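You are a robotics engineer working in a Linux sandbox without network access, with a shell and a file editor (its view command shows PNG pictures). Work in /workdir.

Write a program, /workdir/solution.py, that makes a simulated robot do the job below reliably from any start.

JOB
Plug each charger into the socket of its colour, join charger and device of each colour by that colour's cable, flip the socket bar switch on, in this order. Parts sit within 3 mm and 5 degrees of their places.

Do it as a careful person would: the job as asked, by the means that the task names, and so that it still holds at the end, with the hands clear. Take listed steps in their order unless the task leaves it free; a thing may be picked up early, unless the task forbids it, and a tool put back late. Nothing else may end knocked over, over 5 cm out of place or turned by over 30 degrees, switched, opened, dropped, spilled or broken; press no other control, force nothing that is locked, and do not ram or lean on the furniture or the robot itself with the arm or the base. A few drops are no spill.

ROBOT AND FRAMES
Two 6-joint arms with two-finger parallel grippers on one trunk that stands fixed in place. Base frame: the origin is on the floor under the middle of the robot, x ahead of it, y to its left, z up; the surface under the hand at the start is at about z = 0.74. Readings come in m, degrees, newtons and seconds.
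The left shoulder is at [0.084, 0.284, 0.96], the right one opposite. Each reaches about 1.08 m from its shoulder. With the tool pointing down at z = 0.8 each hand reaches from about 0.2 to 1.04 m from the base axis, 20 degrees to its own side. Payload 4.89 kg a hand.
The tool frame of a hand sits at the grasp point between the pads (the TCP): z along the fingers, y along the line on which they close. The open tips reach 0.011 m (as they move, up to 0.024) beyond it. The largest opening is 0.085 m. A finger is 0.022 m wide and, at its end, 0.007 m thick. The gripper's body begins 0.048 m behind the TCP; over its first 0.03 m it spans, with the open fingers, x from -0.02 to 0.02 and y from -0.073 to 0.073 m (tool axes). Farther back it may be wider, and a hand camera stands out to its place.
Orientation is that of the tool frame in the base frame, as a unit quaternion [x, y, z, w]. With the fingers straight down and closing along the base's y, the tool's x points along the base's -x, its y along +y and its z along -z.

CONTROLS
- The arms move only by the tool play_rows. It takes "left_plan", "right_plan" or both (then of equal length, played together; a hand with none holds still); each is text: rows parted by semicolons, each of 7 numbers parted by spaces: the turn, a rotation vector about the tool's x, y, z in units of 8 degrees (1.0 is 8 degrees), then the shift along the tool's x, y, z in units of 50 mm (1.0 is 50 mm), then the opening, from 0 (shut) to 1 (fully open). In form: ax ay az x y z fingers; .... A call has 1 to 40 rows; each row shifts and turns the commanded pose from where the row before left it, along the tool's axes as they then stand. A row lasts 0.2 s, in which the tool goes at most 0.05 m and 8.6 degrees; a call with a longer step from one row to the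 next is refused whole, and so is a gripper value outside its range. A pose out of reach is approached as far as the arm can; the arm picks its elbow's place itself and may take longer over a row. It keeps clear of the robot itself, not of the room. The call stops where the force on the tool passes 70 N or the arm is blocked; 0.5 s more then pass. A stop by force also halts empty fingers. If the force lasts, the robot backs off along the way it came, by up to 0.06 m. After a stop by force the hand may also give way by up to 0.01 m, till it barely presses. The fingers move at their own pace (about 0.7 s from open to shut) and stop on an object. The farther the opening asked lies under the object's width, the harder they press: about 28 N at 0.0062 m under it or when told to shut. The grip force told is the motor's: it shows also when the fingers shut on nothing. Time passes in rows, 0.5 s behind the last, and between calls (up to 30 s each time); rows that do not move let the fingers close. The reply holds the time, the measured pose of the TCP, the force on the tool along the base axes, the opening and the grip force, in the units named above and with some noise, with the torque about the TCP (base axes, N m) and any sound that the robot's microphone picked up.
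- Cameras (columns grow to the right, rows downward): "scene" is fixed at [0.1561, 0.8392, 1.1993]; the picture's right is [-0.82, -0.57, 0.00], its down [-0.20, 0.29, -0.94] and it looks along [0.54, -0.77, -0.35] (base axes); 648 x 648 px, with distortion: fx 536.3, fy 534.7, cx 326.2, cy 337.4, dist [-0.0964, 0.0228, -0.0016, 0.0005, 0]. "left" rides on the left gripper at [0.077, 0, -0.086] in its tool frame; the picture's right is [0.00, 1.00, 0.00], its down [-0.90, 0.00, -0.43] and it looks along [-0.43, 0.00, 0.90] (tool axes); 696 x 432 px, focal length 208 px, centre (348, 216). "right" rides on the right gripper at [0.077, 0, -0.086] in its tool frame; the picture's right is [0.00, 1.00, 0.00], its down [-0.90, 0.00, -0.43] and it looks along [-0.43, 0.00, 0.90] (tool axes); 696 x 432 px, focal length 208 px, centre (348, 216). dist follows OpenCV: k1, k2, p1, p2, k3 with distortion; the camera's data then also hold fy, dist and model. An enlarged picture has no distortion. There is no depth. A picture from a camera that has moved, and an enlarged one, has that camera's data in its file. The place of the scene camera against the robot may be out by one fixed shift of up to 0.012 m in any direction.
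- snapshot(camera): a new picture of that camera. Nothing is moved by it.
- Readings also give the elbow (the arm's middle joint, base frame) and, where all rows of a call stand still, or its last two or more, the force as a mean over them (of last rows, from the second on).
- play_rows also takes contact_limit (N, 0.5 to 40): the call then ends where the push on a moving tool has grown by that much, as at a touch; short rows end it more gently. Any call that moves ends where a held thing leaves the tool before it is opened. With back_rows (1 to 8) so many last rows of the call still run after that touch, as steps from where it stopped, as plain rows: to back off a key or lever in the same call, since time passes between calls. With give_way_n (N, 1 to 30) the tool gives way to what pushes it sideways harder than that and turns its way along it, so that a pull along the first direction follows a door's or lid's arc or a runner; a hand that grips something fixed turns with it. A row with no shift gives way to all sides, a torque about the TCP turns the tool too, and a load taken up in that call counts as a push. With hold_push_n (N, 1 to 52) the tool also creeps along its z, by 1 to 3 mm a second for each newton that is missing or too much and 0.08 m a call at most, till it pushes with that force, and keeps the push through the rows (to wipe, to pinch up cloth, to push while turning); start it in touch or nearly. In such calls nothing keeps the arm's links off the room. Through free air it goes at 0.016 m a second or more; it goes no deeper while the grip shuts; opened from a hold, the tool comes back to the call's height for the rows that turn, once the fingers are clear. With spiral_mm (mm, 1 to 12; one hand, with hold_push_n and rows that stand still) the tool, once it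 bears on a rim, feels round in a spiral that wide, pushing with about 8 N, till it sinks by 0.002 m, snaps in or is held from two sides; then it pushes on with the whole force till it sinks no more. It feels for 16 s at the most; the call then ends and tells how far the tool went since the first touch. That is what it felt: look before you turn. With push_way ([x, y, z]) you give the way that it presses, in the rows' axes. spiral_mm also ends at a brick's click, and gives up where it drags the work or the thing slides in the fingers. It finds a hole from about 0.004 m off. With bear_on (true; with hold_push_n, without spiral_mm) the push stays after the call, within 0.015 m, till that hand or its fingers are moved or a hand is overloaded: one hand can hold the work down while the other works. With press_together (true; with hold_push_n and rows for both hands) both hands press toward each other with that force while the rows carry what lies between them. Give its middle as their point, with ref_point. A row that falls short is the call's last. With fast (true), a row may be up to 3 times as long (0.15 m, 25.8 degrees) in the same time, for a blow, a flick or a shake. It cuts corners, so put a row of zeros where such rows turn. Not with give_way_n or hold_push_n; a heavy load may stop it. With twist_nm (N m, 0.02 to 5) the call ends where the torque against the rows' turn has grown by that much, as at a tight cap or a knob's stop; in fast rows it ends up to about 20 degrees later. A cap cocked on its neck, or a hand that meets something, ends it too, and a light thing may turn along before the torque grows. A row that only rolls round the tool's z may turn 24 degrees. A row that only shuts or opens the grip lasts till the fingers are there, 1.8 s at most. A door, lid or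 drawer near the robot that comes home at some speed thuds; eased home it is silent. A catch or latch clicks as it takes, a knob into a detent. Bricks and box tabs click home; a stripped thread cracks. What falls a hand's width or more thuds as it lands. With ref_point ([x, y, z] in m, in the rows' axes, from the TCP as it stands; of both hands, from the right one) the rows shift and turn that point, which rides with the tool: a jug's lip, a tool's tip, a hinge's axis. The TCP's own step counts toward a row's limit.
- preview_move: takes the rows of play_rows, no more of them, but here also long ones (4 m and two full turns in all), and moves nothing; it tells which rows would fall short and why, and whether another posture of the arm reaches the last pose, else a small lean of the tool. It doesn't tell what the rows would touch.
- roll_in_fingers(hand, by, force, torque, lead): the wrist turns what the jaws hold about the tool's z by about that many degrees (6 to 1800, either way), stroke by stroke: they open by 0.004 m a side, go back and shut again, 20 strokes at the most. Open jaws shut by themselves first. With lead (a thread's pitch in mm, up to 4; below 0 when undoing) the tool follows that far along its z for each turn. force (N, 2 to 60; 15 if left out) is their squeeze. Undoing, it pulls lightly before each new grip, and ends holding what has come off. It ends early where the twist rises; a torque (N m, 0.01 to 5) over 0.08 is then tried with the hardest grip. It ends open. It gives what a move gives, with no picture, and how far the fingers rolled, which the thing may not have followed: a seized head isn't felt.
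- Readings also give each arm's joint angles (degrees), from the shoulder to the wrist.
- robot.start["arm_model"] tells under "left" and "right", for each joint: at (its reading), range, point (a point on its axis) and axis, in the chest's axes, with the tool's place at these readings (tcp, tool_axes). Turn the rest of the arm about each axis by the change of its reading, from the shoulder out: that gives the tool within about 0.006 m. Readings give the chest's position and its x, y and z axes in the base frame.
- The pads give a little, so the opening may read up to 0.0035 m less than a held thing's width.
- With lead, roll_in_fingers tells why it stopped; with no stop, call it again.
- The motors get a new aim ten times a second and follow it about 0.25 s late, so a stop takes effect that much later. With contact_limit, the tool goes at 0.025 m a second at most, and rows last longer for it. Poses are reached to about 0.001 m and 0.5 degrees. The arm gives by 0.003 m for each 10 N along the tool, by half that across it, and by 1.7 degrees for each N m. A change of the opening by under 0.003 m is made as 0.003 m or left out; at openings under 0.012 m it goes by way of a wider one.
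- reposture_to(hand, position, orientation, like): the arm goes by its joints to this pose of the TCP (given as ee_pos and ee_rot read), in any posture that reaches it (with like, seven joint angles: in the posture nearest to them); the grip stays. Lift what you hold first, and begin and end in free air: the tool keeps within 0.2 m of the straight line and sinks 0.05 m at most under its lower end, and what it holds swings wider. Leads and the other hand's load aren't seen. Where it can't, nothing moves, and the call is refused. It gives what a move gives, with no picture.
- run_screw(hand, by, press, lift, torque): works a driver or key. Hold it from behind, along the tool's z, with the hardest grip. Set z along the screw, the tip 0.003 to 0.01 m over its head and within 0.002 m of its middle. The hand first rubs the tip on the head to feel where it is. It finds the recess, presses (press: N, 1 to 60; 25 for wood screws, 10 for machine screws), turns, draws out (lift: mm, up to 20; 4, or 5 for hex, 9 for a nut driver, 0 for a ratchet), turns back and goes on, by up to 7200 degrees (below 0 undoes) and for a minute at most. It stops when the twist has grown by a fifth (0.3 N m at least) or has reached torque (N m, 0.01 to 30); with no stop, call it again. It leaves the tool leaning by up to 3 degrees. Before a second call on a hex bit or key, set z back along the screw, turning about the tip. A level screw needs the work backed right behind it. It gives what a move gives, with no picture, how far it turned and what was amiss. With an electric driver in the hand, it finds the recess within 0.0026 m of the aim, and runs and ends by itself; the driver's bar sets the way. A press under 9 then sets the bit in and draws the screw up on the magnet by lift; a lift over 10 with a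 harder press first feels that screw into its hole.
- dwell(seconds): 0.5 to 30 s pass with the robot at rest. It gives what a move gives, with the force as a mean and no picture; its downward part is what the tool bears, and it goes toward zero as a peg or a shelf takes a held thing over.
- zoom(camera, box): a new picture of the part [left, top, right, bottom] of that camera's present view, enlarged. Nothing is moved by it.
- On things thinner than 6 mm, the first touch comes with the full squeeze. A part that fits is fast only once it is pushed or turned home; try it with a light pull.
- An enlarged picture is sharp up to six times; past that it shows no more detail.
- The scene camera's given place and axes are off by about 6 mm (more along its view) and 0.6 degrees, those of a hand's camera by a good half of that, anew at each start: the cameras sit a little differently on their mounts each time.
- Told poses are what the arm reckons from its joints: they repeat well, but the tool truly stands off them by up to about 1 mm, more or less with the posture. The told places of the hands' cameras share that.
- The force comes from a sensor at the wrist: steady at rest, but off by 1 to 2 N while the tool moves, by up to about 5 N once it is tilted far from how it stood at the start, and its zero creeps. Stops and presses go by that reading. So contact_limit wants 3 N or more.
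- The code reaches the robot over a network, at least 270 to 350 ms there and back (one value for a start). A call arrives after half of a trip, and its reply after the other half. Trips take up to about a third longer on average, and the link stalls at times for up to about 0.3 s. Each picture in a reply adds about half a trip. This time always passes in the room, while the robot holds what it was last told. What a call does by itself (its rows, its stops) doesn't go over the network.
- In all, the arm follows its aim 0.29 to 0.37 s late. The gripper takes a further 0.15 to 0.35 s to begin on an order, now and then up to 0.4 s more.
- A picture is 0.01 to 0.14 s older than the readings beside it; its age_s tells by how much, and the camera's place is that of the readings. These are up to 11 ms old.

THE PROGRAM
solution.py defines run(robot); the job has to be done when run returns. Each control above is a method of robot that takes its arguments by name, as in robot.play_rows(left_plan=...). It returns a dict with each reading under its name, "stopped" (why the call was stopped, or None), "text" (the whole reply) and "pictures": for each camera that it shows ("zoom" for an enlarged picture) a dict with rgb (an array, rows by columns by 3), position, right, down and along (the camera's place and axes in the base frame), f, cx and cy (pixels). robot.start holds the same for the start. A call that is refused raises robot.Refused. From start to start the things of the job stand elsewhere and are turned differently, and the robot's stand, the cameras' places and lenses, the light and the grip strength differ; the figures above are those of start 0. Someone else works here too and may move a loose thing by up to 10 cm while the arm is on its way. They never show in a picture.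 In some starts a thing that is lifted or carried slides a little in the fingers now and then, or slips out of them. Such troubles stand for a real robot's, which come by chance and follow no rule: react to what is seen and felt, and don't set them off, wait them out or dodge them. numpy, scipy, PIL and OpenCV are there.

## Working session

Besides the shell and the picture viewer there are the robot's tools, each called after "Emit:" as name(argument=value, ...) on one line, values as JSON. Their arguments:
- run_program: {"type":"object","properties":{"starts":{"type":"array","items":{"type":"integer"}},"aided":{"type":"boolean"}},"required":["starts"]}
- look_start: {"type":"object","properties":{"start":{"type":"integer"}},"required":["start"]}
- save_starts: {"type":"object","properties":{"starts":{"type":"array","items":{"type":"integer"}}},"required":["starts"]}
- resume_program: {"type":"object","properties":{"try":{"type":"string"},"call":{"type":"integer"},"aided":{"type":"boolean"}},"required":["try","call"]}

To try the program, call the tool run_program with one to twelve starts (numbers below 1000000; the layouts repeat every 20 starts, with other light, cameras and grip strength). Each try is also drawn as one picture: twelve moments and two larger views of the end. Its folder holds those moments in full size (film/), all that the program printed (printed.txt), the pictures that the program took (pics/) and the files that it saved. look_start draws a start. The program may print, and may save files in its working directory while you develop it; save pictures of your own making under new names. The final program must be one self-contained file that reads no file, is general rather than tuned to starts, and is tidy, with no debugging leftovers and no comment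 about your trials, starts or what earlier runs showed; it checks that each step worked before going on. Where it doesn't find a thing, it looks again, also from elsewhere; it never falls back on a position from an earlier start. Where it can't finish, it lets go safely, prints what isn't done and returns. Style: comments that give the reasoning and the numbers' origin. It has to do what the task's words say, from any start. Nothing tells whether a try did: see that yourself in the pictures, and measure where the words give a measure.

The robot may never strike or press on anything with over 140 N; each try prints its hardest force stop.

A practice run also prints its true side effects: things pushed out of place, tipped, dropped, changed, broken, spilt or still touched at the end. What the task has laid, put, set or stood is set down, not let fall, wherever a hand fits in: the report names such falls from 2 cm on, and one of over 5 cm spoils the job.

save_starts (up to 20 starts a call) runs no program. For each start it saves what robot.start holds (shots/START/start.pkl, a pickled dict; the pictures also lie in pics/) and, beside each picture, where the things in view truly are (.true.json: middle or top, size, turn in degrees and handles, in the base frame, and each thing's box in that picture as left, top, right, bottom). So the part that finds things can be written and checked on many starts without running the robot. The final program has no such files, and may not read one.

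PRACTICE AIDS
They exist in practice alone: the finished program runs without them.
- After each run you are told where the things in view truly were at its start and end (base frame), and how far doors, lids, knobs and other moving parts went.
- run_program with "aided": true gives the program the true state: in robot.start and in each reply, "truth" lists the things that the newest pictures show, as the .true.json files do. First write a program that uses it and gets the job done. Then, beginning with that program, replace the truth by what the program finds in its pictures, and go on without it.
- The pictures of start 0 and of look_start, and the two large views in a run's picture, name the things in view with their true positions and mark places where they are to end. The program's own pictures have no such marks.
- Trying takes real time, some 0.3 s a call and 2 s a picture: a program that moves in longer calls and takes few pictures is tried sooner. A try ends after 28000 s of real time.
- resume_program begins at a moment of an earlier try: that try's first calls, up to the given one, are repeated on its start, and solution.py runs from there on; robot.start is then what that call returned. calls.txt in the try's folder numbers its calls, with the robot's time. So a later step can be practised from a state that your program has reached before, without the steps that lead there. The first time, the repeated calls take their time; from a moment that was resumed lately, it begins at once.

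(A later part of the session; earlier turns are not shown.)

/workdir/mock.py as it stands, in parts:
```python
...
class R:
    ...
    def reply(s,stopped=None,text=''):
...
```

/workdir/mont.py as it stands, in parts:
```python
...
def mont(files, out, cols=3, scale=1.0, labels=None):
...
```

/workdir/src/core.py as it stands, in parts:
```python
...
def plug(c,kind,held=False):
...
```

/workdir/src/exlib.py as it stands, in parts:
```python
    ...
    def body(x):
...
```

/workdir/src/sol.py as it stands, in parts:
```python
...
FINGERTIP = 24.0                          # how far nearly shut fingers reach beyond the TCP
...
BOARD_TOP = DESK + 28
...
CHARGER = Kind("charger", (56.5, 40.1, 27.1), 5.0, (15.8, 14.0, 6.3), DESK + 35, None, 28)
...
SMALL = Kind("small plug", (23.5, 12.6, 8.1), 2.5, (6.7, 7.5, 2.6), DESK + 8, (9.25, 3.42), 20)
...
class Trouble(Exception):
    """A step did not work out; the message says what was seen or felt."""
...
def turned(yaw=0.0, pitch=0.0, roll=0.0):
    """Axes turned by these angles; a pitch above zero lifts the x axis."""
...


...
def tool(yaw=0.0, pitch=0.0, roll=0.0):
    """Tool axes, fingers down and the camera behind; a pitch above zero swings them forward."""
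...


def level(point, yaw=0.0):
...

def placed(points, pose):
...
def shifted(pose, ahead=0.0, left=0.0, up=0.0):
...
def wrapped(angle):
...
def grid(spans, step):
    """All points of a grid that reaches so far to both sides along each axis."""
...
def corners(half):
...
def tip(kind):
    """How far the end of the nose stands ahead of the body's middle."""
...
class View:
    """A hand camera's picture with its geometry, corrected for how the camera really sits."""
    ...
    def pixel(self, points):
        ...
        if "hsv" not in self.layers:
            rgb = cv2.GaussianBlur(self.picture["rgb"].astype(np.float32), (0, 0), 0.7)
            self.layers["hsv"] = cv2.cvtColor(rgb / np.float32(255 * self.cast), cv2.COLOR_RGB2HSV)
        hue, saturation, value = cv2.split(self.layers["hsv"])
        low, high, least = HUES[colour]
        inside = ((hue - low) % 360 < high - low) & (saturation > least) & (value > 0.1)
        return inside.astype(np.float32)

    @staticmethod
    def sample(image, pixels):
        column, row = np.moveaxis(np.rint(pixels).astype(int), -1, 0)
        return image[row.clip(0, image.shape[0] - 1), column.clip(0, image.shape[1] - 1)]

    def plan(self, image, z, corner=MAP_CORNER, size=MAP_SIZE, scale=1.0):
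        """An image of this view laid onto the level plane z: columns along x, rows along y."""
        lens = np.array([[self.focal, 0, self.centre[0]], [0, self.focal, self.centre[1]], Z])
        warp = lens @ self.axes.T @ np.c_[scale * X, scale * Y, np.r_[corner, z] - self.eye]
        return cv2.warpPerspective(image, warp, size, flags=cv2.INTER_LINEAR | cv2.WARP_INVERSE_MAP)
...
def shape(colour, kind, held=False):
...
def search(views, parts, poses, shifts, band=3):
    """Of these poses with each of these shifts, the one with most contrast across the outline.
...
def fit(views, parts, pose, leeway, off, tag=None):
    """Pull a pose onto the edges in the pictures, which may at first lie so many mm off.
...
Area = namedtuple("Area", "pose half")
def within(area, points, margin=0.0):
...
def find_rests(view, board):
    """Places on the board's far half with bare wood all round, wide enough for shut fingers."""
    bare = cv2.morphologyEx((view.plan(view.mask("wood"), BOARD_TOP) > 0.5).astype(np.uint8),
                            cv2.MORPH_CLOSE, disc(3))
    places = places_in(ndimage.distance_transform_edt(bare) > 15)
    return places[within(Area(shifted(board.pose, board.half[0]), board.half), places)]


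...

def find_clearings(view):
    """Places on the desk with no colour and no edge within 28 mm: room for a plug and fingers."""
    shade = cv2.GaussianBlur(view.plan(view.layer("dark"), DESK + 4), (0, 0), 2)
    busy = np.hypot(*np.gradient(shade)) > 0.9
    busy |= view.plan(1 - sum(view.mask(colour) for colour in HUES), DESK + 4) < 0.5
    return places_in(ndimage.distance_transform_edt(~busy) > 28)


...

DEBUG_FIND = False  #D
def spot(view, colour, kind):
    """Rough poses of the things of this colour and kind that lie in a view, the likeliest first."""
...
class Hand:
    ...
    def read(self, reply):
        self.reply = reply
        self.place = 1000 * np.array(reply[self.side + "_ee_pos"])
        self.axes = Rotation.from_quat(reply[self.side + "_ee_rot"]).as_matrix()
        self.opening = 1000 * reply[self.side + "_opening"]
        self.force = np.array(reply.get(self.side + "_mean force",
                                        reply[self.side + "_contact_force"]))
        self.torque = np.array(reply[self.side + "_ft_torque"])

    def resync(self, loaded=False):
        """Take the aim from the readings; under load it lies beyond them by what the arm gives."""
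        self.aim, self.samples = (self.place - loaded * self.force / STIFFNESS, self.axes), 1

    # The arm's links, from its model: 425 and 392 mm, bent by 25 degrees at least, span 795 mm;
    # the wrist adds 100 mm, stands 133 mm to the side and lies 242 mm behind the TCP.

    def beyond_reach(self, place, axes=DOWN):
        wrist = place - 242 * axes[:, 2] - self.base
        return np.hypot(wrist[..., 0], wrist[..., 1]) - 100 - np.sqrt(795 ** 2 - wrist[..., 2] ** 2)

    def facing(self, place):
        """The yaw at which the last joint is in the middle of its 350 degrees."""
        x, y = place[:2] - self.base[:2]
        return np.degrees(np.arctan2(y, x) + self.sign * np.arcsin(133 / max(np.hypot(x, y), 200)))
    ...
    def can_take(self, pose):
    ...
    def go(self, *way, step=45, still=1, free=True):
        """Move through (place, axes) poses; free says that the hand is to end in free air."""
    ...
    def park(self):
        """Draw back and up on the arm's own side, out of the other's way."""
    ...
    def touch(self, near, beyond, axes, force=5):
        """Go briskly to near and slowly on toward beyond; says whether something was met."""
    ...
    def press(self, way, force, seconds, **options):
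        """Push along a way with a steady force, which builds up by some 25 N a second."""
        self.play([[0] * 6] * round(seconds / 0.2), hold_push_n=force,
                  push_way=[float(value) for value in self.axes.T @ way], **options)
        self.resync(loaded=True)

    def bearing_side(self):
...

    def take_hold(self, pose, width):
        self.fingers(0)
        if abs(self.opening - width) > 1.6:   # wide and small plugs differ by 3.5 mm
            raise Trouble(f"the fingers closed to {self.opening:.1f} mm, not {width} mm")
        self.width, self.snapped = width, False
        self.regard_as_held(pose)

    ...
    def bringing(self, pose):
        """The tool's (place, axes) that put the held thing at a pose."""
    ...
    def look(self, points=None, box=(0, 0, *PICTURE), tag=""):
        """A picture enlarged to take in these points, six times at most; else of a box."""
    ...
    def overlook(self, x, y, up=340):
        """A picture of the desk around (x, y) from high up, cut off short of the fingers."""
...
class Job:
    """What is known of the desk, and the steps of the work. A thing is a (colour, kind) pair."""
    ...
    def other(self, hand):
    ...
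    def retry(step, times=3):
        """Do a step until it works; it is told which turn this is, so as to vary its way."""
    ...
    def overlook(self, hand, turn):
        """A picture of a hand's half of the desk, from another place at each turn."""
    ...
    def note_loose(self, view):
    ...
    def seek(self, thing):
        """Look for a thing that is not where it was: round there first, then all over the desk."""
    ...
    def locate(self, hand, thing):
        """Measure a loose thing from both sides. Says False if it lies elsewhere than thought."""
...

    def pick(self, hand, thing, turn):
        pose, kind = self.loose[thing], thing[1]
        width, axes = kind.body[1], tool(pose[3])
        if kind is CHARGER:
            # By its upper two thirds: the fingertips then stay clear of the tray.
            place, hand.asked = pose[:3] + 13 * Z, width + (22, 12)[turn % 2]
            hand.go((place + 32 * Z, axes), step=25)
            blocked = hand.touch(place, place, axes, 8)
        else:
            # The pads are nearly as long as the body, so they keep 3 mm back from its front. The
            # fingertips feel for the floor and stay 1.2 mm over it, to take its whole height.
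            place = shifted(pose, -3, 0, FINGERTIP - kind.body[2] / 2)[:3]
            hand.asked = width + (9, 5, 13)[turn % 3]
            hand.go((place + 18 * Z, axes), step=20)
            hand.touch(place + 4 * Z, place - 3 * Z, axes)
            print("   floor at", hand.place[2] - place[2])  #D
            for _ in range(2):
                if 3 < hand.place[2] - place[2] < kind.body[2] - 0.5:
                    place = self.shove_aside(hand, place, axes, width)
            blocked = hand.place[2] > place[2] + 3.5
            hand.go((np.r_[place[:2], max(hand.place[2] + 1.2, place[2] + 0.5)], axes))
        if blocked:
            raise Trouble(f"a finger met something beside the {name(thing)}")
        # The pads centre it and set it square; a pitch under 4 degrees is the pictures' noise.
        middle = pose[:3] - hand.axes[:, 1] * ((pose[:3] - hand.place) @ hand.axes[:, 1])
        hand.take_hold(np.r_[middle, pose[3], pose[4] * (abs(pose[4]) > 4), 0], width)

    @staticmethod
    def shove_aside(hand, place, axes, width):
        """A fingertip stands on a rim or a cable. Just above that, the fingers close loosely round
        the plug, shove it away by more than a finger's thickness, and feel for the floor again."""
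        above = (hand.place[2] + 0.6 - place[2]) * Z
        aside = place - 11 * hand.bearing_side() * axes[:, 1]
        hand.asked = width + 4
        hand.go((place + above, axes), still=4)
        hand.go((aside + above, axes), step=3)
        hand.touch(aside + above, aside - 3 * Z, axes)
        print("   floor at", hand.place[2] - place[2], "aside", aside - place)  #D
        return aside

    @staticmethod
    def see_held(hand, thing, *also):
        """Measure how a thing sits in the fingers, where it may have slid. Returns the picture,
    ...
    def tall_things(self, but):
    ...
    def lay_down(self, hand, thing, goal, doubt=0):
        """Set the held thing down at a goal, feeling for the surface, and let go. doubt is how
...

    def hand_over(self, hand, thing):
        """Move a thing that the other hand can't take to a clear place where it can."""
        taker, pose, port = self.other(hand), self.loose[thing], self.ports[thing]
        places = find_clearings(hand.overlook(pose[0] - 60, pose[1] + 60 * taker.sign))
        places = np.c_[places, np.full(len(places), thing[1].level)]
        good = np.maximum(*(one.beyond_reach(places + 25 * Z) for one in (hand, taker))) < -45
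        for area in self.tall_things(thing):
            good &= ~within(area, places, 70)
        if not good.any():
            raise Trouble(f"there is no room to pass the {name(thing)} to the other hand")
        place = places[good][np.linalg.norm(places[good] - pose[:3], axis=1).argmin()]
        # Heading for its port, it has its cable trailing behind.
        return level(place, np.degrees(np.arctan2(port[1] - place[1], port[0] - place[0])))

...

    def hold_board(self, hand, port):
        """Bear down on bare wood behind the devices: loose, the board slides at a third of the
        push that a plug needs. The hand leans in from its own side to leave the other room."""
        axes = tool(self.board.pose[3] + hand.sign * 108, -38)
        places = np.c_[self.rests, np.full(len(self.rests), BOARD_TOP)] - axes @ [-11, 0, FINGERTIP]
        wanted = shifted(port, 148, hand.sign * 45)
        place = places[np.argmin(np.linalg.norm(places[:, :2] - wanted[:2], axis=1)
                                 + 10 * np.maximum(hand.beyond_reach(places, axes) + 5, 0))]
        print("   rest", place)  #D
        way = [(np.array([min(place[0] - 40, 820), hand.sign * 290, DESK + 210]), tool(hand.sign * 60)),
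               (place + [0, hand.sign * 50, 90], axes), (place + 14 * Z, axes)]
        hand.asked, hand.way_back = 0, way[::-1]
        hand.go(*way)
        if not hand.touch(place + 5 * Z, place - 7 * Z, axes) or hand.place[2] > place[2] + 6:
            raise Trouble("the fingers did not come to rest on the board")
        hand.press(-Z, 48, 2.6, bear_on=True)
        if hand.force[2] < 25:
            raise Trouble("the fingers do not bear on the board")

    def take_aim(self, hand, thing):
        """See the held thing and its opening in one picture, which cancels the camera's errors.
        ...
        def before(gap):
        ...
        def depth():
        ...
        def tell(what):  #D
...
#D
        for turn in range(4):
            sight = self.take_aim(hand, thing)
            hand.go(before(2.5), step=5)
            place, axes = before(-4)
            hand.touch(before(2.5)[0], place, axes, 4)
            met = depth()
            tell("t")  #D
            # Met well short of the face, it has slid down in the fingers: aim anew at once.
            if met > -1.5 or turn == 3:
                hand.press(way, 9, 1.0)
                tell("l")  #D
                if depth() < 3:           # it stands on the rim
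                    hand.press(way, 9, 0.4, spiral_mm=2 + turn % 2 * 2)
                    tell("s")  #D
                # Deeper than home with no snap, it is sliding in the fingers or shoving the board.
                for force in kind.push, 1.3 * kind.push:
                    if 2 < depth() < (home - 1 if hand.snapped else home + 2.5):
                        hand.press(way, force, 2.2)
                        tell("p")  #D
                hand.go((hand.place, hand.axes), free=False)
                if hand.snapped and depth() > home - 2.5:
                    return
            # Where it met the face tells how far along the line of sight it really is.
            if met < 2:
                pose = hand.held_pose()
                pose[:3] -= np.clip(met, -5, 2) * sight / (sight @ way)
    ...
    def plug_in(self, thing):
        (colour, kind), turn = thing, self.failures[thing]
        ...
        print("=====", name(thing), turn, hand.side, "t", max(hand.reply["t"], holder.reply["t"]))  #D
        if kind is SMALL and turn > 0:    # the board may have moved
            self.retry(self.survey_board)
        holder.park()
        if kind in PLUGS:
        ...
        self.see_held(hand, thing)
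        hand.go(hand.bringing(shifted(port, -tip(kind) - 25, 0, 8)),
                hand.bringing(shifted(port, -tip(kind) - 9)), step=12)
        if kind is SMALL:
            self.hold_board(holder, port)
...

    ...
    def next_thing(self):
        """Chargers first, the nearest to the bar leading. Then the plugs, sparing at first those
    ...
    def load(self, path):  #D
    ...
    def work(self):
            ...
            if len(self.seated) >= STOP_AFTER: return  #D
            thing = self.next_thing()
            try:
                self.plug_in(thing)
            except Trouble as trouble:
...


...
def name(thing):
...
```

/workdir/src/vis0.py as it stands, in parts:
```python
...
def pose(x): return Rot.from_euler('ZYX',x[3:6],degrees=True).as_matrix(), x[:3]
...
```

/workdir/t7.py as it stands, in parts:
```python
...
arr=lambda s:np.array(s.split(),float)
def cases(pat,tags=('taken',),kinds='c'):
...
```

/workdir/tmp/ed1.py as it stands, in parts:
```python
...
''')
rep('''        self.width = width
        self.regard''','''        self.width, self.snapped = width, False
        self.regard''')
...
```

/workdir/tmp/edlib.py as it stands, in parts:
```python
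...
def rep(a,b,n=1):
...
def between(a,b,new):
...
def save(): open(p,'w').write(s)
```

View /workdir/v/a.png

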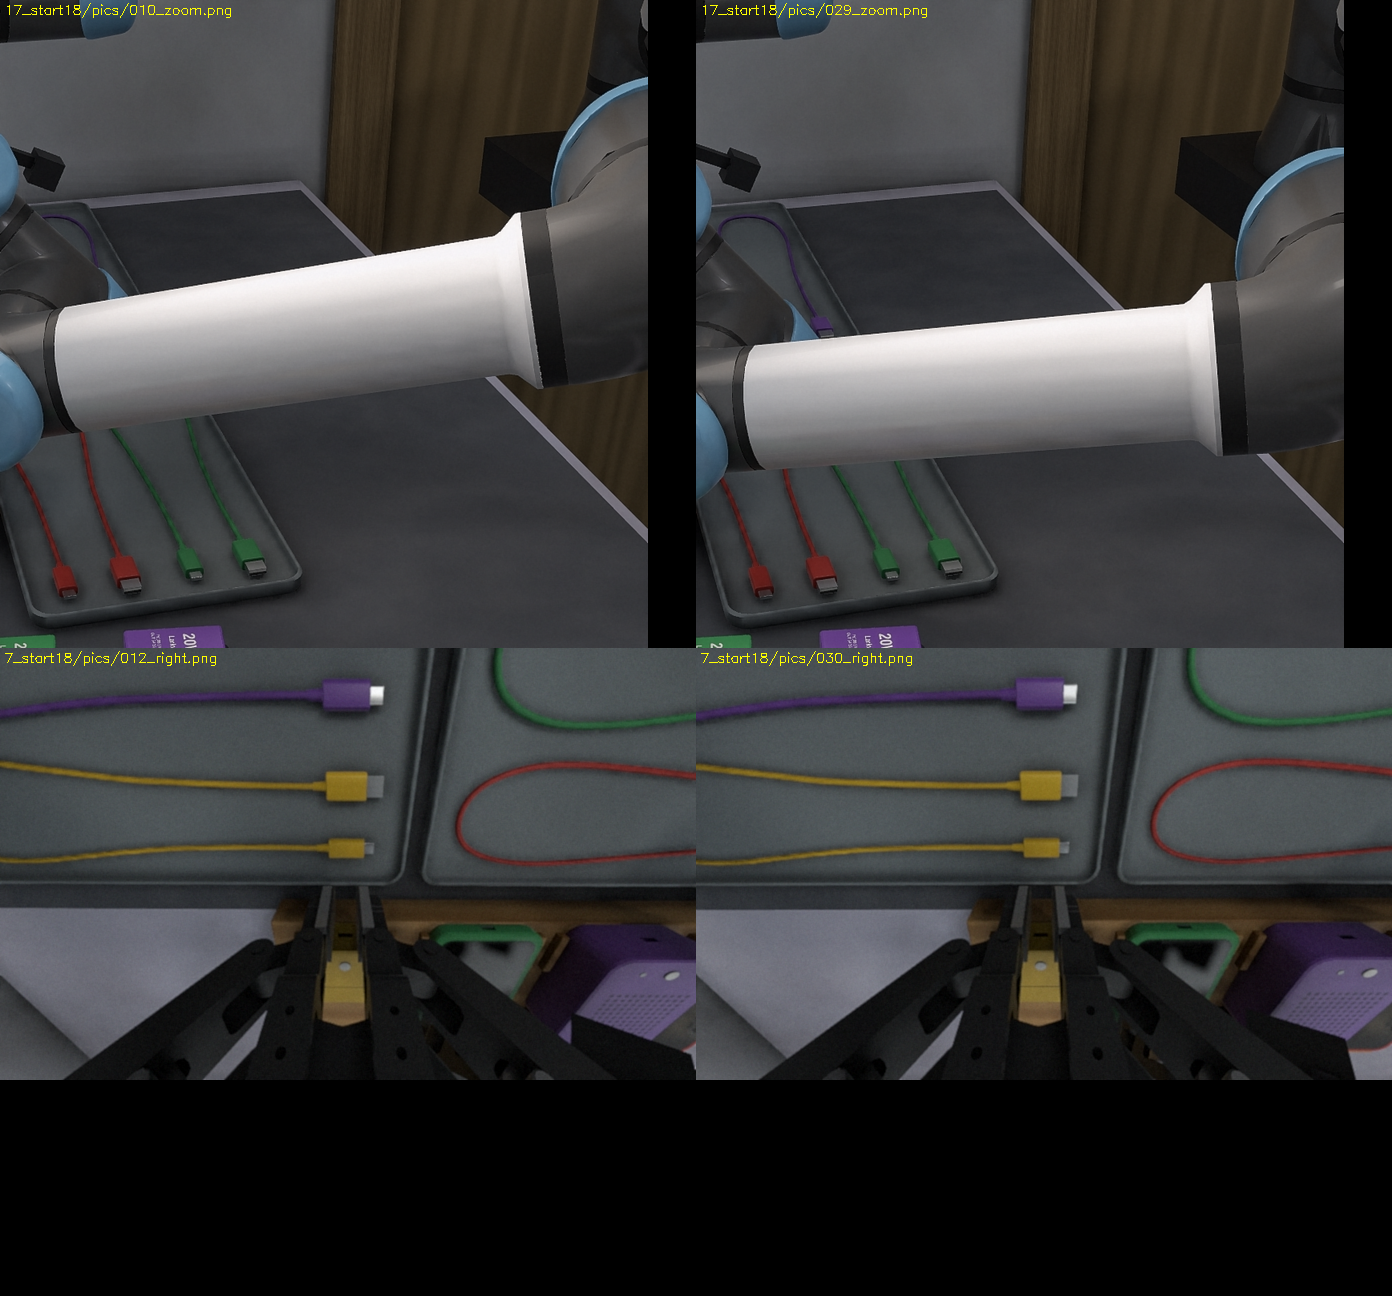

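```bash
cd /workdir && cp src/sol.py src/sol_016.py && cat > tmp/ed30.py <<'E'
from edlib import *
# 1. held fit
between('''        frame = placed(corners(np.divide(kind.body, 2) + [play, 0, 0]), pose)''','''        print("   held", found - pose''','''        frame = placed([*corners(np.divide(kind.body, 2) + [play, 0, 0]), (tip(kind) + 5) * X], pose)
        view = hand.look(np.vstack([frame, frame - play * Z, *also]), tag="held")
        print("   believed", pose)  #D

        # One picture tells the height by the size alone: a charger's to a mm or two, a plug's
        # hardly at all. Short of a plain slide, the grasp knows better.
        def best_fit(sinks, pitches):
            poses = [pose + [0, 0, -sink, 0, pitch, 0] for sink in sinks for pitch in pitches]
            slides = grid((play + 1, 0, 0), play / 16) @ turned(pose[3]).T
            return fit([view], parts, search([view], parts, poses, slides, band=6),
                       [3, 1, 3 * (kind is CHARGER), 1, 4, 0], 2, tag="held")

        found, support = best_fit([0], [0] if kind is CHARGER else range(-12, 13, 4))
        if support < (0.72 if kind is CHARGER else 0.55):
            slid = best_fit(np.linspace(0, 1.2 * play, 9), range(-30, 31, 5))
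            found, support = slid if slid[1] > support + 0.05 else (found, support)
        if abs(found[2] - pose[2]) < 3:
            found[:3] += (found[:3] - view.eye) * (pose[2] - found[2]) / (found[2] - view.eye[2])
''')
save()
E
cd tmp && cat edlib.py && python3 ed30.py && cd .. && sed -n '/def see_held/,/def tall_things/p' src/sol.py
```

```text
p='/workdir/src/sol.py'; s=open(p).read()
def rep(a,b,n=1):
    global s
    assert s.count(a)==n,(s.count(a),a)
    s=s.replace(a,b)
def between(a,b,new):
    global s
    assert s.count(a)==1,(s.count(a),a)
    i=s.index(a); j=s.index(b,i); s=s[:i]+new+s[j:]
def save(): open(p,'w').write(s)
    def see_held(hand, thing, *also):
        """Measure how a thing sits in the fingers, where it may have slid. Returns the picture,
        which also shows the points given."""
        pose, kind = hand.held_pose(), thing[1]
        parts, play = shape(*thing, held=True), 0.6 * kind.body[2]
        frame = placed([*corners(np.divide(kind.body, 2) + [play, 0, 0]), (tip(kind) + 5) * X], pose)
        view = hand.look(np.vstack([frame, frame - play * Z, *also]), tag="held")
        print("   believed", pose)  #D

        # One picture tells the height by the size alone: a charger's to a mm or two, a plug's
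        # hardly at all. Short of a plain slide, the grasp knows better.
        def best_fit(sinks, pitches):
            poses = [pose + [0, 0, -sink, 0, pitch, 0] for sink in sinks for pitch in pitches]
            slides = grid((play + 1, 0, 0), play / 16) @ turned(pose[3]).T
            return fit([view], parts, search([view], parts, poses, slides, band=6),
                       [3, 1, 3 * (kind is CHARGER), 1, 4, 0], 2, tag="held")

        found, support = best_fit([0], [0] if kind is CHARGER else range(-12, 13, 4))
        if support < (0.72 if kind is CHARGER else 0.55):
            slid = best_fit(np.linspace(0, 1.2 * play, 9), range(-30, 31, 5))
            found, support = slid if slid[1] > support + 0.05 else (found, support)
        if abs(found[2] - pose[2]) < 3:
            found[:3] += (found[:3] - view.eye) * (pose[2] - found[2]) / (found[2] - view.eye[2])
        print("   held", found - pose, "%.2f" % support)  #D
        if support > 0.5:
            hand.regard_as_held(found)
        # To make up for more than 18 degrees, the gripper would lean into the bar or the devices.
        if support <= 0.5 or abs(angles(DOWN @ hand.grip[0])[1]) > 18:
            raise Trouble(f"the {name(thing)} does not sit in the fingers as it should")
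        return view

    def tall_things(self, but):
```

```bash
cd /workdir && cat > t12.py <<'E'
from t7 import *
import time,io,contextlib
np.set_printoptions(precision=1,suppress=True,linewidth=200)
S.draw=lambda *a:None
class H:
    def __init__(s,v,b): s.v,s.b=v,b; s.grip=(S.DOWN,0)
    def held_pose(s): return s.b
    def look(s,*a,**k): return s.v
    def regard_as_held(s,p): s.b=p
def cases2(pat,kinds):
    # first 'slot' picture of each go, with the belief from the grasp (the staging fit undone)
    for d in sorted(glob.glob('runs/'+pat)):
        L=pickle.load(open(d+'/log.pkl','rb')); B=[];Hd=[];n=None
        for l in open(d+'/printed.txt'):
            if m:=re.match(r'===== (\w+) (\w+)[\w ]+? (\d) ',l): col,kind,turn=m[1],m[2][0],m[3]; B=[];Hd=[]
            elif m:=re.match(r'   believed \[(.*)\]',l): B.append(arr(m[1]))
            elif m:=re.match(r'   held \[(.*)\]',l): Hd.append(arr(m[1]))
            elif (m:=re.match(r'   fit (\d+) slot',l)) and len(B)==2 and kind in kinds and turn=='0':
                e=L[int(m[1])-1]; b=B[1].copy(); b[:3]-=Hd[0][:3]; b[3:]-=Hd[0][3:]
                yield d[5:],int(m[1]),col,{'w':S.WIDE,'s':S.SMALL}[kind],S.View(e['pic'],e['offset'],e['mount'],e['cast']),b
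if __name__=='__main__':
  for kinds in 'ws':
    E=[]
    for d,n,col,kind,v,b in [*cases('015_*',('held',),kinds),*cases2('016_*',kinds)]:
        h=H(v,b); o=io.StringIO()
        try:
            with contextlib.redirect_stdout(o): S.Job.see_held(h,(col,kind))
        except S.Trouble: print(' T',d,n,o.getvalue()[-50:]); continue
        E.append(np.r_[(S.placed(S.tip(kind)*S.X,h.b)-S.placed(S.tip(kind)*S.X,b))@S.turned(b[3]),h.b[4]-b[4],float(o.getvalue().split()[-1])*10])
        if abs(E[-1][3])>4 or E[-1][4]<7 or abs(E[-1][:3]).max()>2: print(d,n,col,E[-1])
    print(kinds,len(E),'med',np.median(E,0),'sd',np.std(E,0))
E
python3 t12.py
```

```text
015_start17 94 yellow [-1.3  0.4  0.7  2.   6.9]
016_start18 101 purple [-0.8  0.3  0.8  2.   6.7]
016_start18 128 yellow [-0.2  0.4 -2.1 -5.5  5.6]
016_start2 101 green [-0.1 -0.5  2.   5.3  5.8]
016_start5 68 green [-0.7 -0.8  2.   5.4  7.2]
016_start8 84 green [-1.5  0.2  1.8  4.7  7.4]
016_start8 91 red [-0.5  0.2  0.2  0.5  6.9]
w 43 med [-0.   0.   0.4  1.   7.8] sd [0.7 0.6 0.7 1.8 0.7]
015_start10 47 red [ 0.6 -0.9  0.2  0.7  6.6]
015_start10 53 purple [ 0.2 -0.1  1.1  3.4  6.8]
015_start10 59 green [-0.5  0.   0.4  1.2  6.8]
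016_start14 48 red [ 0.7 -0.5  0.1  0.4  6.9]
016_start18 74 purple [-0.3  2.1  0.7  2.1  7.2]
016_start18 80 green [-0.4  0.2  0.6  2.   6.8]
016_start5 50 red [ 2.  -1.   1.8 17.   7.1]
016_start5 62 green [2.3 0.6 0.7 2.2 8.3]
016_start8 72 purple [-0.2 -0.1  0.4  1.3  6.6]
016_start8 78 green [ 0.6 -0.1  0.2  0.6  6.8]
016_start9 46 red [ 0.7 -0.8  0.4  1.4  6.7]
016_start9 52 purple [ 0.4 -0.   0.6  1.7  6.4]
016_start9 58 green [0.1 0.6 0.7 2.2 6.1]
s 43 med [-0.2  0.2  0.4  1.3  7.5] sd [0.7 0.7 0.4 2.5 0.6]
```

```bash
cd /workdir && cat > tmp/ed31.py <<'E'
from edlib import *
between('''        def best_fit(sinks, pitches):''','''        if abs(found[2] - pose[2]) < 3:''','''        def best_fit(sinks, pitches):
            poses = [pose + [0, 0, -sink, 0, pitch, 0] for sink in sinks for pitch in pitches]
            slides = grid((play + 1, 0, 0), play / 16) @ turned(pose[3]).T
            return fit([view], parts, search([view], parts, poses, slides, band=6),
                       [3, 1, 3, 1, 4, 0] if kind is CHARGER else [3, 1, 0, 1, PL, 0], 2, tag="held")

        found, support = best_fit([0], [0])
        if support < (0.72 if kind is CHARGER else 0.62):
            slid = best_fit(np.linspace(0, 1.2 * play, 9), range(-30, 31, 5))
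            found, support = slid if slid[1] > support + 0.1 else (found, support)
''')
rep('DEBUG_FIND = False  #D','DEBUG_FIND = False  #D\nPL = 1.5  #D')
save()
E
cd tmp && python3 ed31.py && cd .. && for pl in 4 1.5 0.7; do sed -i "s/^PL = .*#D/PL = $pl  #D/" src/sol.py; echo PL $pl; python3 t12.py | awk '/med/ || / T / {print} !/med/ && ($(NF-1)+0>4 || $(NF-1)+0<-4) {print}'; done
```

```text
PL 4
016_start18 128 yellow [ 3.2 -0.  -4.9 -2.1  8. ]
016_start2 101 green [ 1.8 -0.7  0.   8.6  7.8]
016_start5 68 green [-0.7 -0.8  2.   5.4  7.2]
016_start8 84 green [-1.5  0.2  1.8  4.7  7.5]
w 43 med [-0.  -0.   0.3  1.   7.8] sd [0.9 0.6 0.9 1.8 0.5]
016_start5 50 red [ 2.  -1.   1.8 17.   7.1]
016_start9 58 green [ 2.2  0.6  1.6 21.3  7.6]
s 43 med [-0.2  0.2  0.4  1.2  7.5] sd [0.8 0.7 0.4 3.9 0.6]
PL 1.5
016_start18 128 yellow [-0.5  0.5 -1.7 -4.6  7. ]
016_start2 101 green [ 1.7 -0.7  0.1  8.7  7.8]
016_start5 68 green [-0.3 -0.9  1.6  4.2  6.6]
016_start8 84 green [-1.4  0.2  1.5  4.1  8.2]
w 43 med [-0.   0.   0.3  0.9  7.8] sd [0.7 0.6 0.6 1.9 0.5]
s 43 med [-0.2  0.2  0.4  1.1  7.5] sd [0.7 0.7 0.2 0.8 0.6]
PL 0.7
016_start18 128 yellow [-0.6  0.5 -1.6 -4.3  6.4]
016_start2 101 green [ 1.7 -0.7  0.2  9.   8.4]
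016_start5 68 green [ 3.4 -0.5 -2.4  8.5  7.1]
016_start8 84 green [-1.4  0.1  2.3  6.2  7.9]
w 43 med [0.  0.  0.3 0.7 7.9] sd [0.9 0.6 0.7 2.2 0.6]
016_start5 62 green [2.4 0.6 0.5 1.6 8. ]
s 43 med [-0.2  0.2  0.3  1.   7.4] sd [0.7 0.7 0.2 0.6 0.6]
```

```bash
cd /workdir && sed -i "s/^PL = .*#D/PL = 1.5  #D/" src/sol.py && cat > t13.py <<'E'
from t12 import *
want={('016_start18',128),('016_start2',101),('016_start5',68),('016_start8',84),('016_start5',50),('016_start9',58)}
ims=[];lab=[]
for d,n,col,kind,v,b in cases2('016_*','ws'):
    if (d,n) not in want: continue
    h=H(v,b)
    with contextlib.redirect_stdout(io.StringIO()): S.Job.see_held(h,(col,kind))
    im=v.picture['rgb'][...,::-1].copy(); im=(255*(im/255.)**0.7).astype(np.uint8)
    for pose,c in ((b,(0,0,255)),(h.b,(255,255,0))):
        for part in S.shape(col,kind,True):
            hull=cv2.convexHull(v.pixel(S.placed(part.vertices,pose)).astype(np.float32)); cv2.polylines(im,[(hull*16).astype(np.int32)],True,c,1,cv2.LINE_AA,4)
    ims.append(im[:,180:516]); lab.append('%s %d %s'%(d,n,(h.b-b)[[0,2,4]]))
mont(ims,'v/a.png',3,1.3,lab)
E
python3 t13.py
```

```text
(no output)
```

View /workdir/v/a.png

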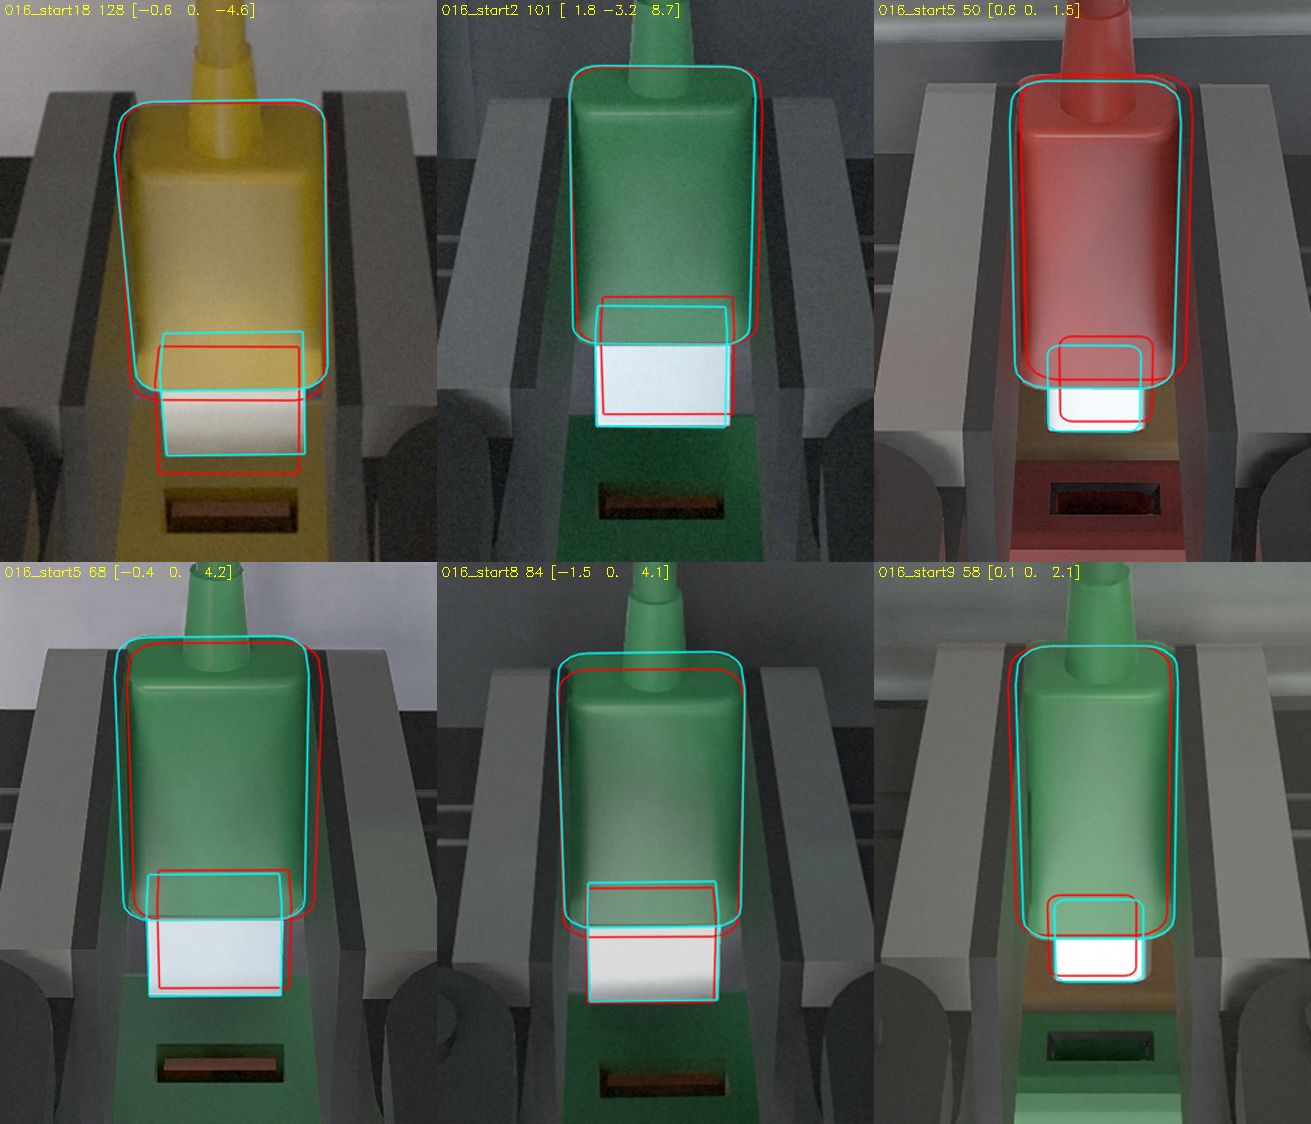

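```bash
cd /workdir && cat > tmp/ed32.py <<'E'
from edlib import *
rep('\nPL = 1.5  #D','')
rep('[3, 1, 0, 1, PL, 0]','[3, 1, 0, 1, 1.5, 0]')
# forces: the last reading, not the call's mean
rep('''        self.force = np.array(reply.get(self.side + "_mean force",
                                        reply[self.side + "_contact_force"]))
''','''        self.force = np.array(reply[self.side + "_contact_force"])
''')
rep('''        self.resync(loaded=True)
''','''        self.resync(loaded=not self.reply["stopped"])
''')
rep('''    # The arm's links, from its model: 425 and 392 mm, bent by 25 degrees at least, span 795 mm;
    # the wrist adds 100 mm, stands 133 mm to the side and lies 242 mm behind the TCP.
''','''    # The arm's links, from its model: 425 and 392 mm, which span 795 mm with the elbow still well
    # bent; the wrist adds 100 mm, stands 133 mm to the side and lies 242 mm behind the TCP.
''')
# rests
rep('''    """Places on the board's far half with bare wood all round, wide enough for shut fingers."""''',
'''    """Places on the board's far half with bare wood all round, wide enough for shut fingers."""''')
rep('''Area(shifted(board.pose, board.half[0]), board.half), places)]''','''Area(shifted(board.pose, board.half[0] + 15), board.half), places)]''')
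between('''        push that a plug needs. The hand leans in''','''        print("   rest", place)''','''        push that a plug needs, and held far to one side, it turns. The hand leans in from its own
        side to leave the other room, and leans more where that takes it nearer to the port."""
        wanted, options = shifted(port, 148, hand.sign * 45), []
        for yaw, lean in (108, 38), (119, 48):
            axes = tool(self.board.pose[3] + hand.sign * yaw, -lean)
            places = np.c_[self.rests, np.full(len(self.rests), BOARD_TOP)] - axes @ [-11, 0, FINGERTIP]
            costs = (np.linalg.norm(self.rests - wanted[:2], axis=1) + 1.5 * lean
                     + 10 * np.maximum(hand.beyond_reach(places, axes) + 5, 0))
            options.append((costs.min(), places[costs.argmin()], axes))
        _, place, axes = min(options, key=lambda option: option[0])
''')
rep('''        hand.press(-Z, 48, 2.6, bear_on=True)
        if hand.force[2] < 25:''','''        # The jolt of a snap adds some 25 N, which has to stay under the 70 N that stop the arms.
        hand.press(-Z, 34, 2.2, bear_on=True)
        if hand.force[2] < 20:''')
# insertion
between('''        for turn in range(4):
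            sight = self.take_aim''','''            # Where it met the face tells''','''        for turn in range(4):
            sight = self.take_aim(hand, thing)
            hand.go(before(2.5), step=5)
            place, axes = before(-4)
            hand.snapped = False
            hand.touch(before(2.5)[0], place, axes, 4)
            met = depth()
            tell("t")  #D
            # Met well short of the face, it has slid down in the fingers: aim anew at once.
            if met > -1.5 or turn == 3:
                hand.press(way, 9, 1.0)
                tell("l")  #D
                if depth() < 3:           # it stands on the rim
                    hand.press(way, 9, 0.4, spiral_mm=2 + turn % 2 * 2)
                    tell("s")  #D
                # A light push takes it a third of the way in at least. Deeper than home with no
                # snap, it is sliding in the fingers or shoving the board.
                for force, seconds in (kind.push, 2.2), (1.3 * kind.push, 1.6):
                    if home / 3 < depth() < (home - 1 if hand.snapped else home + 2.5):
                        hand.press(way, force, seconds)
                        tell("p")  #D
                hand.go((hand.place, hand.axes), free=False)
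                if hand.snapped:
                    return
''')
rep('''        self.width, self.snapped = width, False
''','''        self.width = width
''')
# approach
rep('''        hand.go(hand.bringing(shifted(port, -tip(kind) - 25, 0, 8)),
                hand.bringing(shifted(port, -tip(kind) - 9)), step=12)
''','''        above, axes = hand.bringing(shifted(port, -tip(kind) - 20, 0, hand.held_pose()[2] - port[2]))
        low = hand.bringing(shifted(port, -tip(kind) - 20, 0, 2))[0]
        hand.go((above, axes), step=12)
        if kind is CHARGER and hand.touch(low, low, axes, 8):
            raise Trouble(f"something lies in front of the {colour} socket")
        hand.go((low, axes), hand.bringing(shifted(port, -tip(kind) - 9)), step=12)
''')
rep('''        if kind is SMALL and turn > 0:    # the board may have moved
            self.retry(self.survey_board)
''','''        if kind is SMALL and turn > 0:    # the board may have moved; if it is hidden, the port tells
            with suppress(Trouble):
                self.retry(self.survey_board, 2)
''')
# clearings by kind
rep('''def find_clearings(view):
    """Places on the desk with no colour and no edge within 28 mm: room for a plug and fingers."""''','''def find_clearings(view, radius):
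    """Places on the desk with no colour and no edge within a radius."""''')
rep('ndimage.distance_transform_edt(~busy) > 28)','ndimage.distance_transform_edt(~busy) > radius)')
between('''    def hand_over(self, hand, thing):''','''    def hold_board(self''','''    def clear_place(self, hand, thing):
        """The nearest place with room for a thing and fingers that its plugger reaches as well."""
        taker, pose, port = self.plugger(thing), self.loose[thing], self.ports[thing]
        view = hand.overlook(pose[0] - 60, pose[1] + 60 * taker.sign)
        places = find_clearings(view, tip(thing[1]) + 6)
        places = np.c_[places, np.full(len(places), thing[1].level)]
        good = np.maximum(*(one.beyond_reach(places + 25 * Z) for one in (hand, taker))) < -45
        for area in self.tall_things(thing):
            good &= ~within(area, places, 70)
        if not good.any():
            raise Trouble(f"there is no room to put the {name(thing)} down and take it anew")
        place = places[good][np.linalg.norm(places[good] - pose[:3], axis=1).argmin()]
        # It is laid heading for its port, so that a cable trails behind it.
        return level(place, np.degrees(np.arctan2(port[1] - place[1], port[0] - place[0])))

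    def hemmed_in(self, thing):
        """Whether a charger lacks the 22 mm that a finger needs on each side of it."""
        fingers = placed(grid((14, CHARGER.body[1] / 2 + 22, 0), 2.0), self.loose[thing])
        return thing[1] is CHARGER and any(within(area, fingers).any() for area in self.tall_things(thing))

    def fetch(self, thing, turn):
        """Get a thing into the hand that plugs it in. One that this hand can't take as it needs
        to is first moved to a clear place."""
        plugger = self.plugger(thing)
        for _ in range(7):
            if thing not in self.loose or not (plugger.can_take(self.loose[thing])
                                               or self.other(plugger).can_take(self.loose[thing])):
                self.seek(thing)
            hand = plugger if plugger.can_take(self.loose[thing]) else self.other(plugger)
            if not hand.can_take(self.loose[thing]):
                raise Trouble(f"the {name(thing)} lies out of reach")
            self.other(hand).park()
            direct = hand is plugger and not self.hemmed_in(thing)
            goal = None if direct else self.clear_place(hand, thing)
            hand.asked = thing[1].body[1] + 22
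            if self.locate(hand, thing) and not (direct and self.hemmed_in(thing)):
                self.pick(hand, thing, turn)
                if direct:
                    return
                self.lay_down(hand, thing, goal)
        raise Trouble(f"the {name(thing)} could not be made out")

''')
between('''    def pick(self, hand, thing, turn):''','''    @staticmethod
    def shove_aside''','''    def pick(self, hand, thing, turn):
        if thing[1] is CHARGER:
            width = self.straddle_charger(hand, thing, turn)
            hand.fingers(0)
        else:
            width = self.straddle_plug(hand, thing, turn)
            hand.fingers(0)
            if 0.6 < hand.opening - width < 2.6:
                self.press_flat(hand, width)
        if not -1.6 < hand.opening - width < 0.8:     # wide and small plugs differ by 3.5 mm
            raise Trouble(f"the fingers closed to {hand.opening:.1f} mm on the {name(thing)}")
        # The pads centre it and set it square; a pitch under 4 degrees is the pictures' noise.
        pose, across = self.loose[thing], hand.axes[:, 1]
        middle = pose[:3] - across * ((pose[:3] - hand.place) @ across)
        hand.width = width
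        hand.regard_as_held(np.r_[middle, pose[3], pose[4] * (abs(pose[4]) > 4), 0])

    def straddle_charger(self, hand, thing, turn):
        """Lower the open fingers round a charger; returns its width between them."""
        pose, (length, width, _) = self.loose[thing], CHARGER.body
        # By its upper two thirds: the fingertips then stay clear of the tray.
        place, yaw, hand.asked = pose[:3] + 13 * Z, pose[3], width + (18, 12)[turn % 2]
        if self.hemmed_in(thing):         # end to end then, with the fingertips 2 mm over the prongs
            yaw = min(yaw - 90, yaw + 90, key=lambda way: abs(wrapped(way - hand.facing(pose))))
            place, width, hand.asked = pose[:3] + 23 * Z, length, length + 12
        hand.go((place + 32 * Z, tool(yaw)), step=25)
        if hand.touch(place, place, tool(yaw), 8):
            raise Trouble(f"a finger met something beside the {name(thing)}")
        return width

    def straddle_plug(self, hand, thing, turn):
        """The same for a plug. The pads are nearly as long as its body, so they keep 3 mm back from
        the front. The fingertips feel for the floor and stay 1.2 mm over it, to take all of it."""
        pose, (_, width, height) = self.loose[thing], thing[1].body
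        place, axes = shifted(pose, -3, 0, FINGERTIP - height / 2)[:3], tool(pose[3])
        hand.asked = width + (9, 5, 13)[turn % 3]
        hand.go((place + 18 * Z, axes), step=20)
        hand.touch(place + 4 * Z, place - 3 * Z, axes)
        print("   floor at", hand.place[2] - place[2])  #D
        for _ in range(2):
            if 3 < hand.place[2] - place[2] < height - 0.5:
                place = self.shove_aside(hand, place, axes, width)
        blocked = hand.place[2] > place[2] + 3.5
        hand.go((np.r_[place[:2], max(hand.place[2] + 1.2, place[2] + 0.5)], axes))
        if blocked:
            raise Trouble(f"a finger met something beside the {name(thing)}")
        return width

    @staticmethod
    def press_flat(hand, width):
        """A plug that its twisted cable holds aslant is caught by two opposite edges, and seems
        wider. Taken a little higher and pressed onto the floor, it turns flat between the pads."""
        print("   aslant", hand.opening, hand.place)  #D
        place, axes = hand.aim
        hand.fingers(width + 6)
        hand.go((place + 1.5 * Z, axes))
        hand.fingers(0)
        hand.press(-Z, 16, 1.6)
        hand.go((hand.place, axes), free=False)
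        print("   flat", hand.opening, hand.place)  #D

''')
between('''    def take_hold(self, pose, width):''','''    def regard_as_held''','')
rep('''            thing = self.next_thing()
            try:
''','''            if self.next_thing()[1] is CHARGER and self.failures:    # some may have been moved
                self.note_loose(self.overlook(self.left, 0))
            thing = self.next_thing()
            try:
''')
save()
E
cd tmp && python3 ed32.py && cd .. && python3 build.py debug && python3 mock.py 0 0 2>&1 | tail -5; cat build.py; grep -n "state_\|t 98[0-9]\|t 9[67][0-9]" runs/016_start14/calls.txt | head -5; ls runs/016_start14/state* runs/016_start8/state* runs/016_start18/state* | tr '\n' ' '; head -5 runs/016_start14/calls.txt
```

```text
   carry [750. 413. 667. 340.] 826.65
Stopped: something lies in front of the red socket. Not done: red charger, yellow charger, green charger, purple charger, red wide plug, yellow wide plug, green wide plug, purple wide plug, red small plug, yellow small plug, green small plug, purple small plug, switch.
END False 0 881.9 {'red charger': 7, 'green charger': 6, 'yellow charger': 6, 'purple charger': 6} 
....................................................................................................................................................................................................................................................................................................................................................................................................................................................................................................................................................................................................................................................................................................................................................................................................................................................................................................................................................................................................................................................................................................................................................................................................................................................................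........................................................................................................................................................................................................................................................................................
352
"""build.py debug [RESUME] [STOP_AFTER] | final"""
import re,sys
s=open('/workdir/src/sol.py').read()
if sys.argv[1]=='debug':
    if len(sys.argv)>2: s=s.replace('RESUME, STOP_AFTER = None, 99','RESUME, STOP_AFTER = %r, %s'%(None if sys.argv[2]=='-' else sys.argv[2],sys.argv[3] if len(sys.argv)>3 else 99))
else:
    s=''.join(l for l in s.splitlines(True) if not l.rstrip().endswith('#D'))
    s=re.sub(r',\s*tag=("[^"]*"|None)','',s); s=re.sub(r'\(tag="[^"]*"\)','()',s)
    assert 'tag' not in s and 'pickle' not in s
open(sys.argv[-1] if sys.argv[-1].endswith('.py') and len(sys.argv)>2 else '/workdir/solution.py','w').write(s)
compile(s,'solution.py','exec')
runs/016_start14/state_1011.4.pkl runs/016_start14/state_1038.1.pkl runs/016_start14/state_1064.5.pkl runs/016_start14/state_143.6.pkl runs/016_start14/state_204.9.pkl runs/016_start14/state_254.4.pkl runs/016_start14/state_296.9.pkl runs/016_start14/state_375.4.pkl runs/016_start14/state_460.8.pkl runs/016_start14/state_543.2.pkl runs/016_start14/state_608.4.pkl runs/016_start14/state_668.1.pkl runs/016_start14/state_764.1.pkl runs/016_start14/state_774.7.pkl runs/016_start14/state_85.3.pkl runs/016_start14/state_881.6.pkl runs/016_start14/state_968.5.pkl runs/016_start14/state_982.7.pkl runs/016_start18/state_101.6.pkl runs/016_start18/state_1065.9.pkl runs/016_start18/state_113.4.pkl runs/016_start18/state_1156.5.pkl runs/016_start18/state_1242.7.pkl runs/016_start18/state_125.5.pkl runs/016_start18/state_137.9.pkl runs/016_start18/state_1382.0.pkl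 runs/016_start18/state_1473.5.pkl runs/016_start18/state_207.1.pkl runs/016_start18/state_241.0.pkl runs/016_start18/state_276.4.pkl runs/016_start18/state_288.3.pkl runs/016_start18/state_301.1.pkl runs/016_start18/state_346.4.pkl runs/016_start18/state_393.3.pkl runs/016_start18/state_440.4.pkl runs/016_start18/state_522.5.pkl runs/016_start18/state_610.0.pkl runs/016_start18/state_693.0.pkl runs/016_start18/state_761.5.pkl runs/016_start18/state_821.0.pkl runs/016_start18/state_88.1.pkl runs/016_start18/state_965.8.pkl runs/016_start8/state_1030.5.pkl runs/016_start8/state_110.2.pkl runs/016_start8/state_123.1.pkl runs/016_start8/state_135.0.pkl runs/016_start8/state_184.2.pkl runs/016_start8/state_198.5.pkl runs/016_start8/state_232.3.pkl runs/016_start8/state_245.3.pkl runs/016_start8/state_315.9.pkl runs/016_start8/state_362.7.pkl runs/016_start8/state_380.6.pkl runs/016_start8/state_449.9.pkl runs/016_start8/state_530.2.pkl runs/016_start8/state_618.9.pkl runs/016_start8/state_701.6.pkl runs/016_start8/state_793.3.pkl runs/016_start8/state_835.4.pkl runs/016_start8/state_84.9.pkl runs/016_start8/state_881.7.pkl runs/016_start8/state_967.5.pkl runs/016_start8/state_98.7.pkl 1 1.8 s play_rows
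2 2.2 s zoom
3 4.2 s play_rows
4 4.6 s zoom
5 7.2 s play_rows
```

```bash
cd /workdir && grep -n "contact_limit" mock.py | cut -c1-260; grep -n " 98.7 s" runs/016_start8/calls.txt; grep -n " 1011.4 s" runs/016_start14/calls.txt
```

```text
20:        if 'contact_limit' in kw and (rows[:,:6]!=0).any() and not (h['o']>50): rows=rows[:-3]; stop='touch'
59:59 98.7 s play_rows
428:428 1011.4 s play_rows
```

```bash
cd /workdir && sed -i "20s/and not (h\['o'\]>50)/and not (h['o']>50) and kw['contact_limit']!=8/" mock.py && python3 mock.py 0 0 2>&1 | grep -E "^(END|Stopped|Trace|=====)" | cut -c1-200 | tail -5; python3 build.py debug /workdir/runs/016_start8/state_98.7.pkl 4
```

```text
===== red wide plug 0 left t 366.0
===== purple wide plug 0 left t 398.8
===== yellow small plug 0 right t 434.4
===== yellow wide plug 0 left t 489.2
END True 12 558.6 {} 
```

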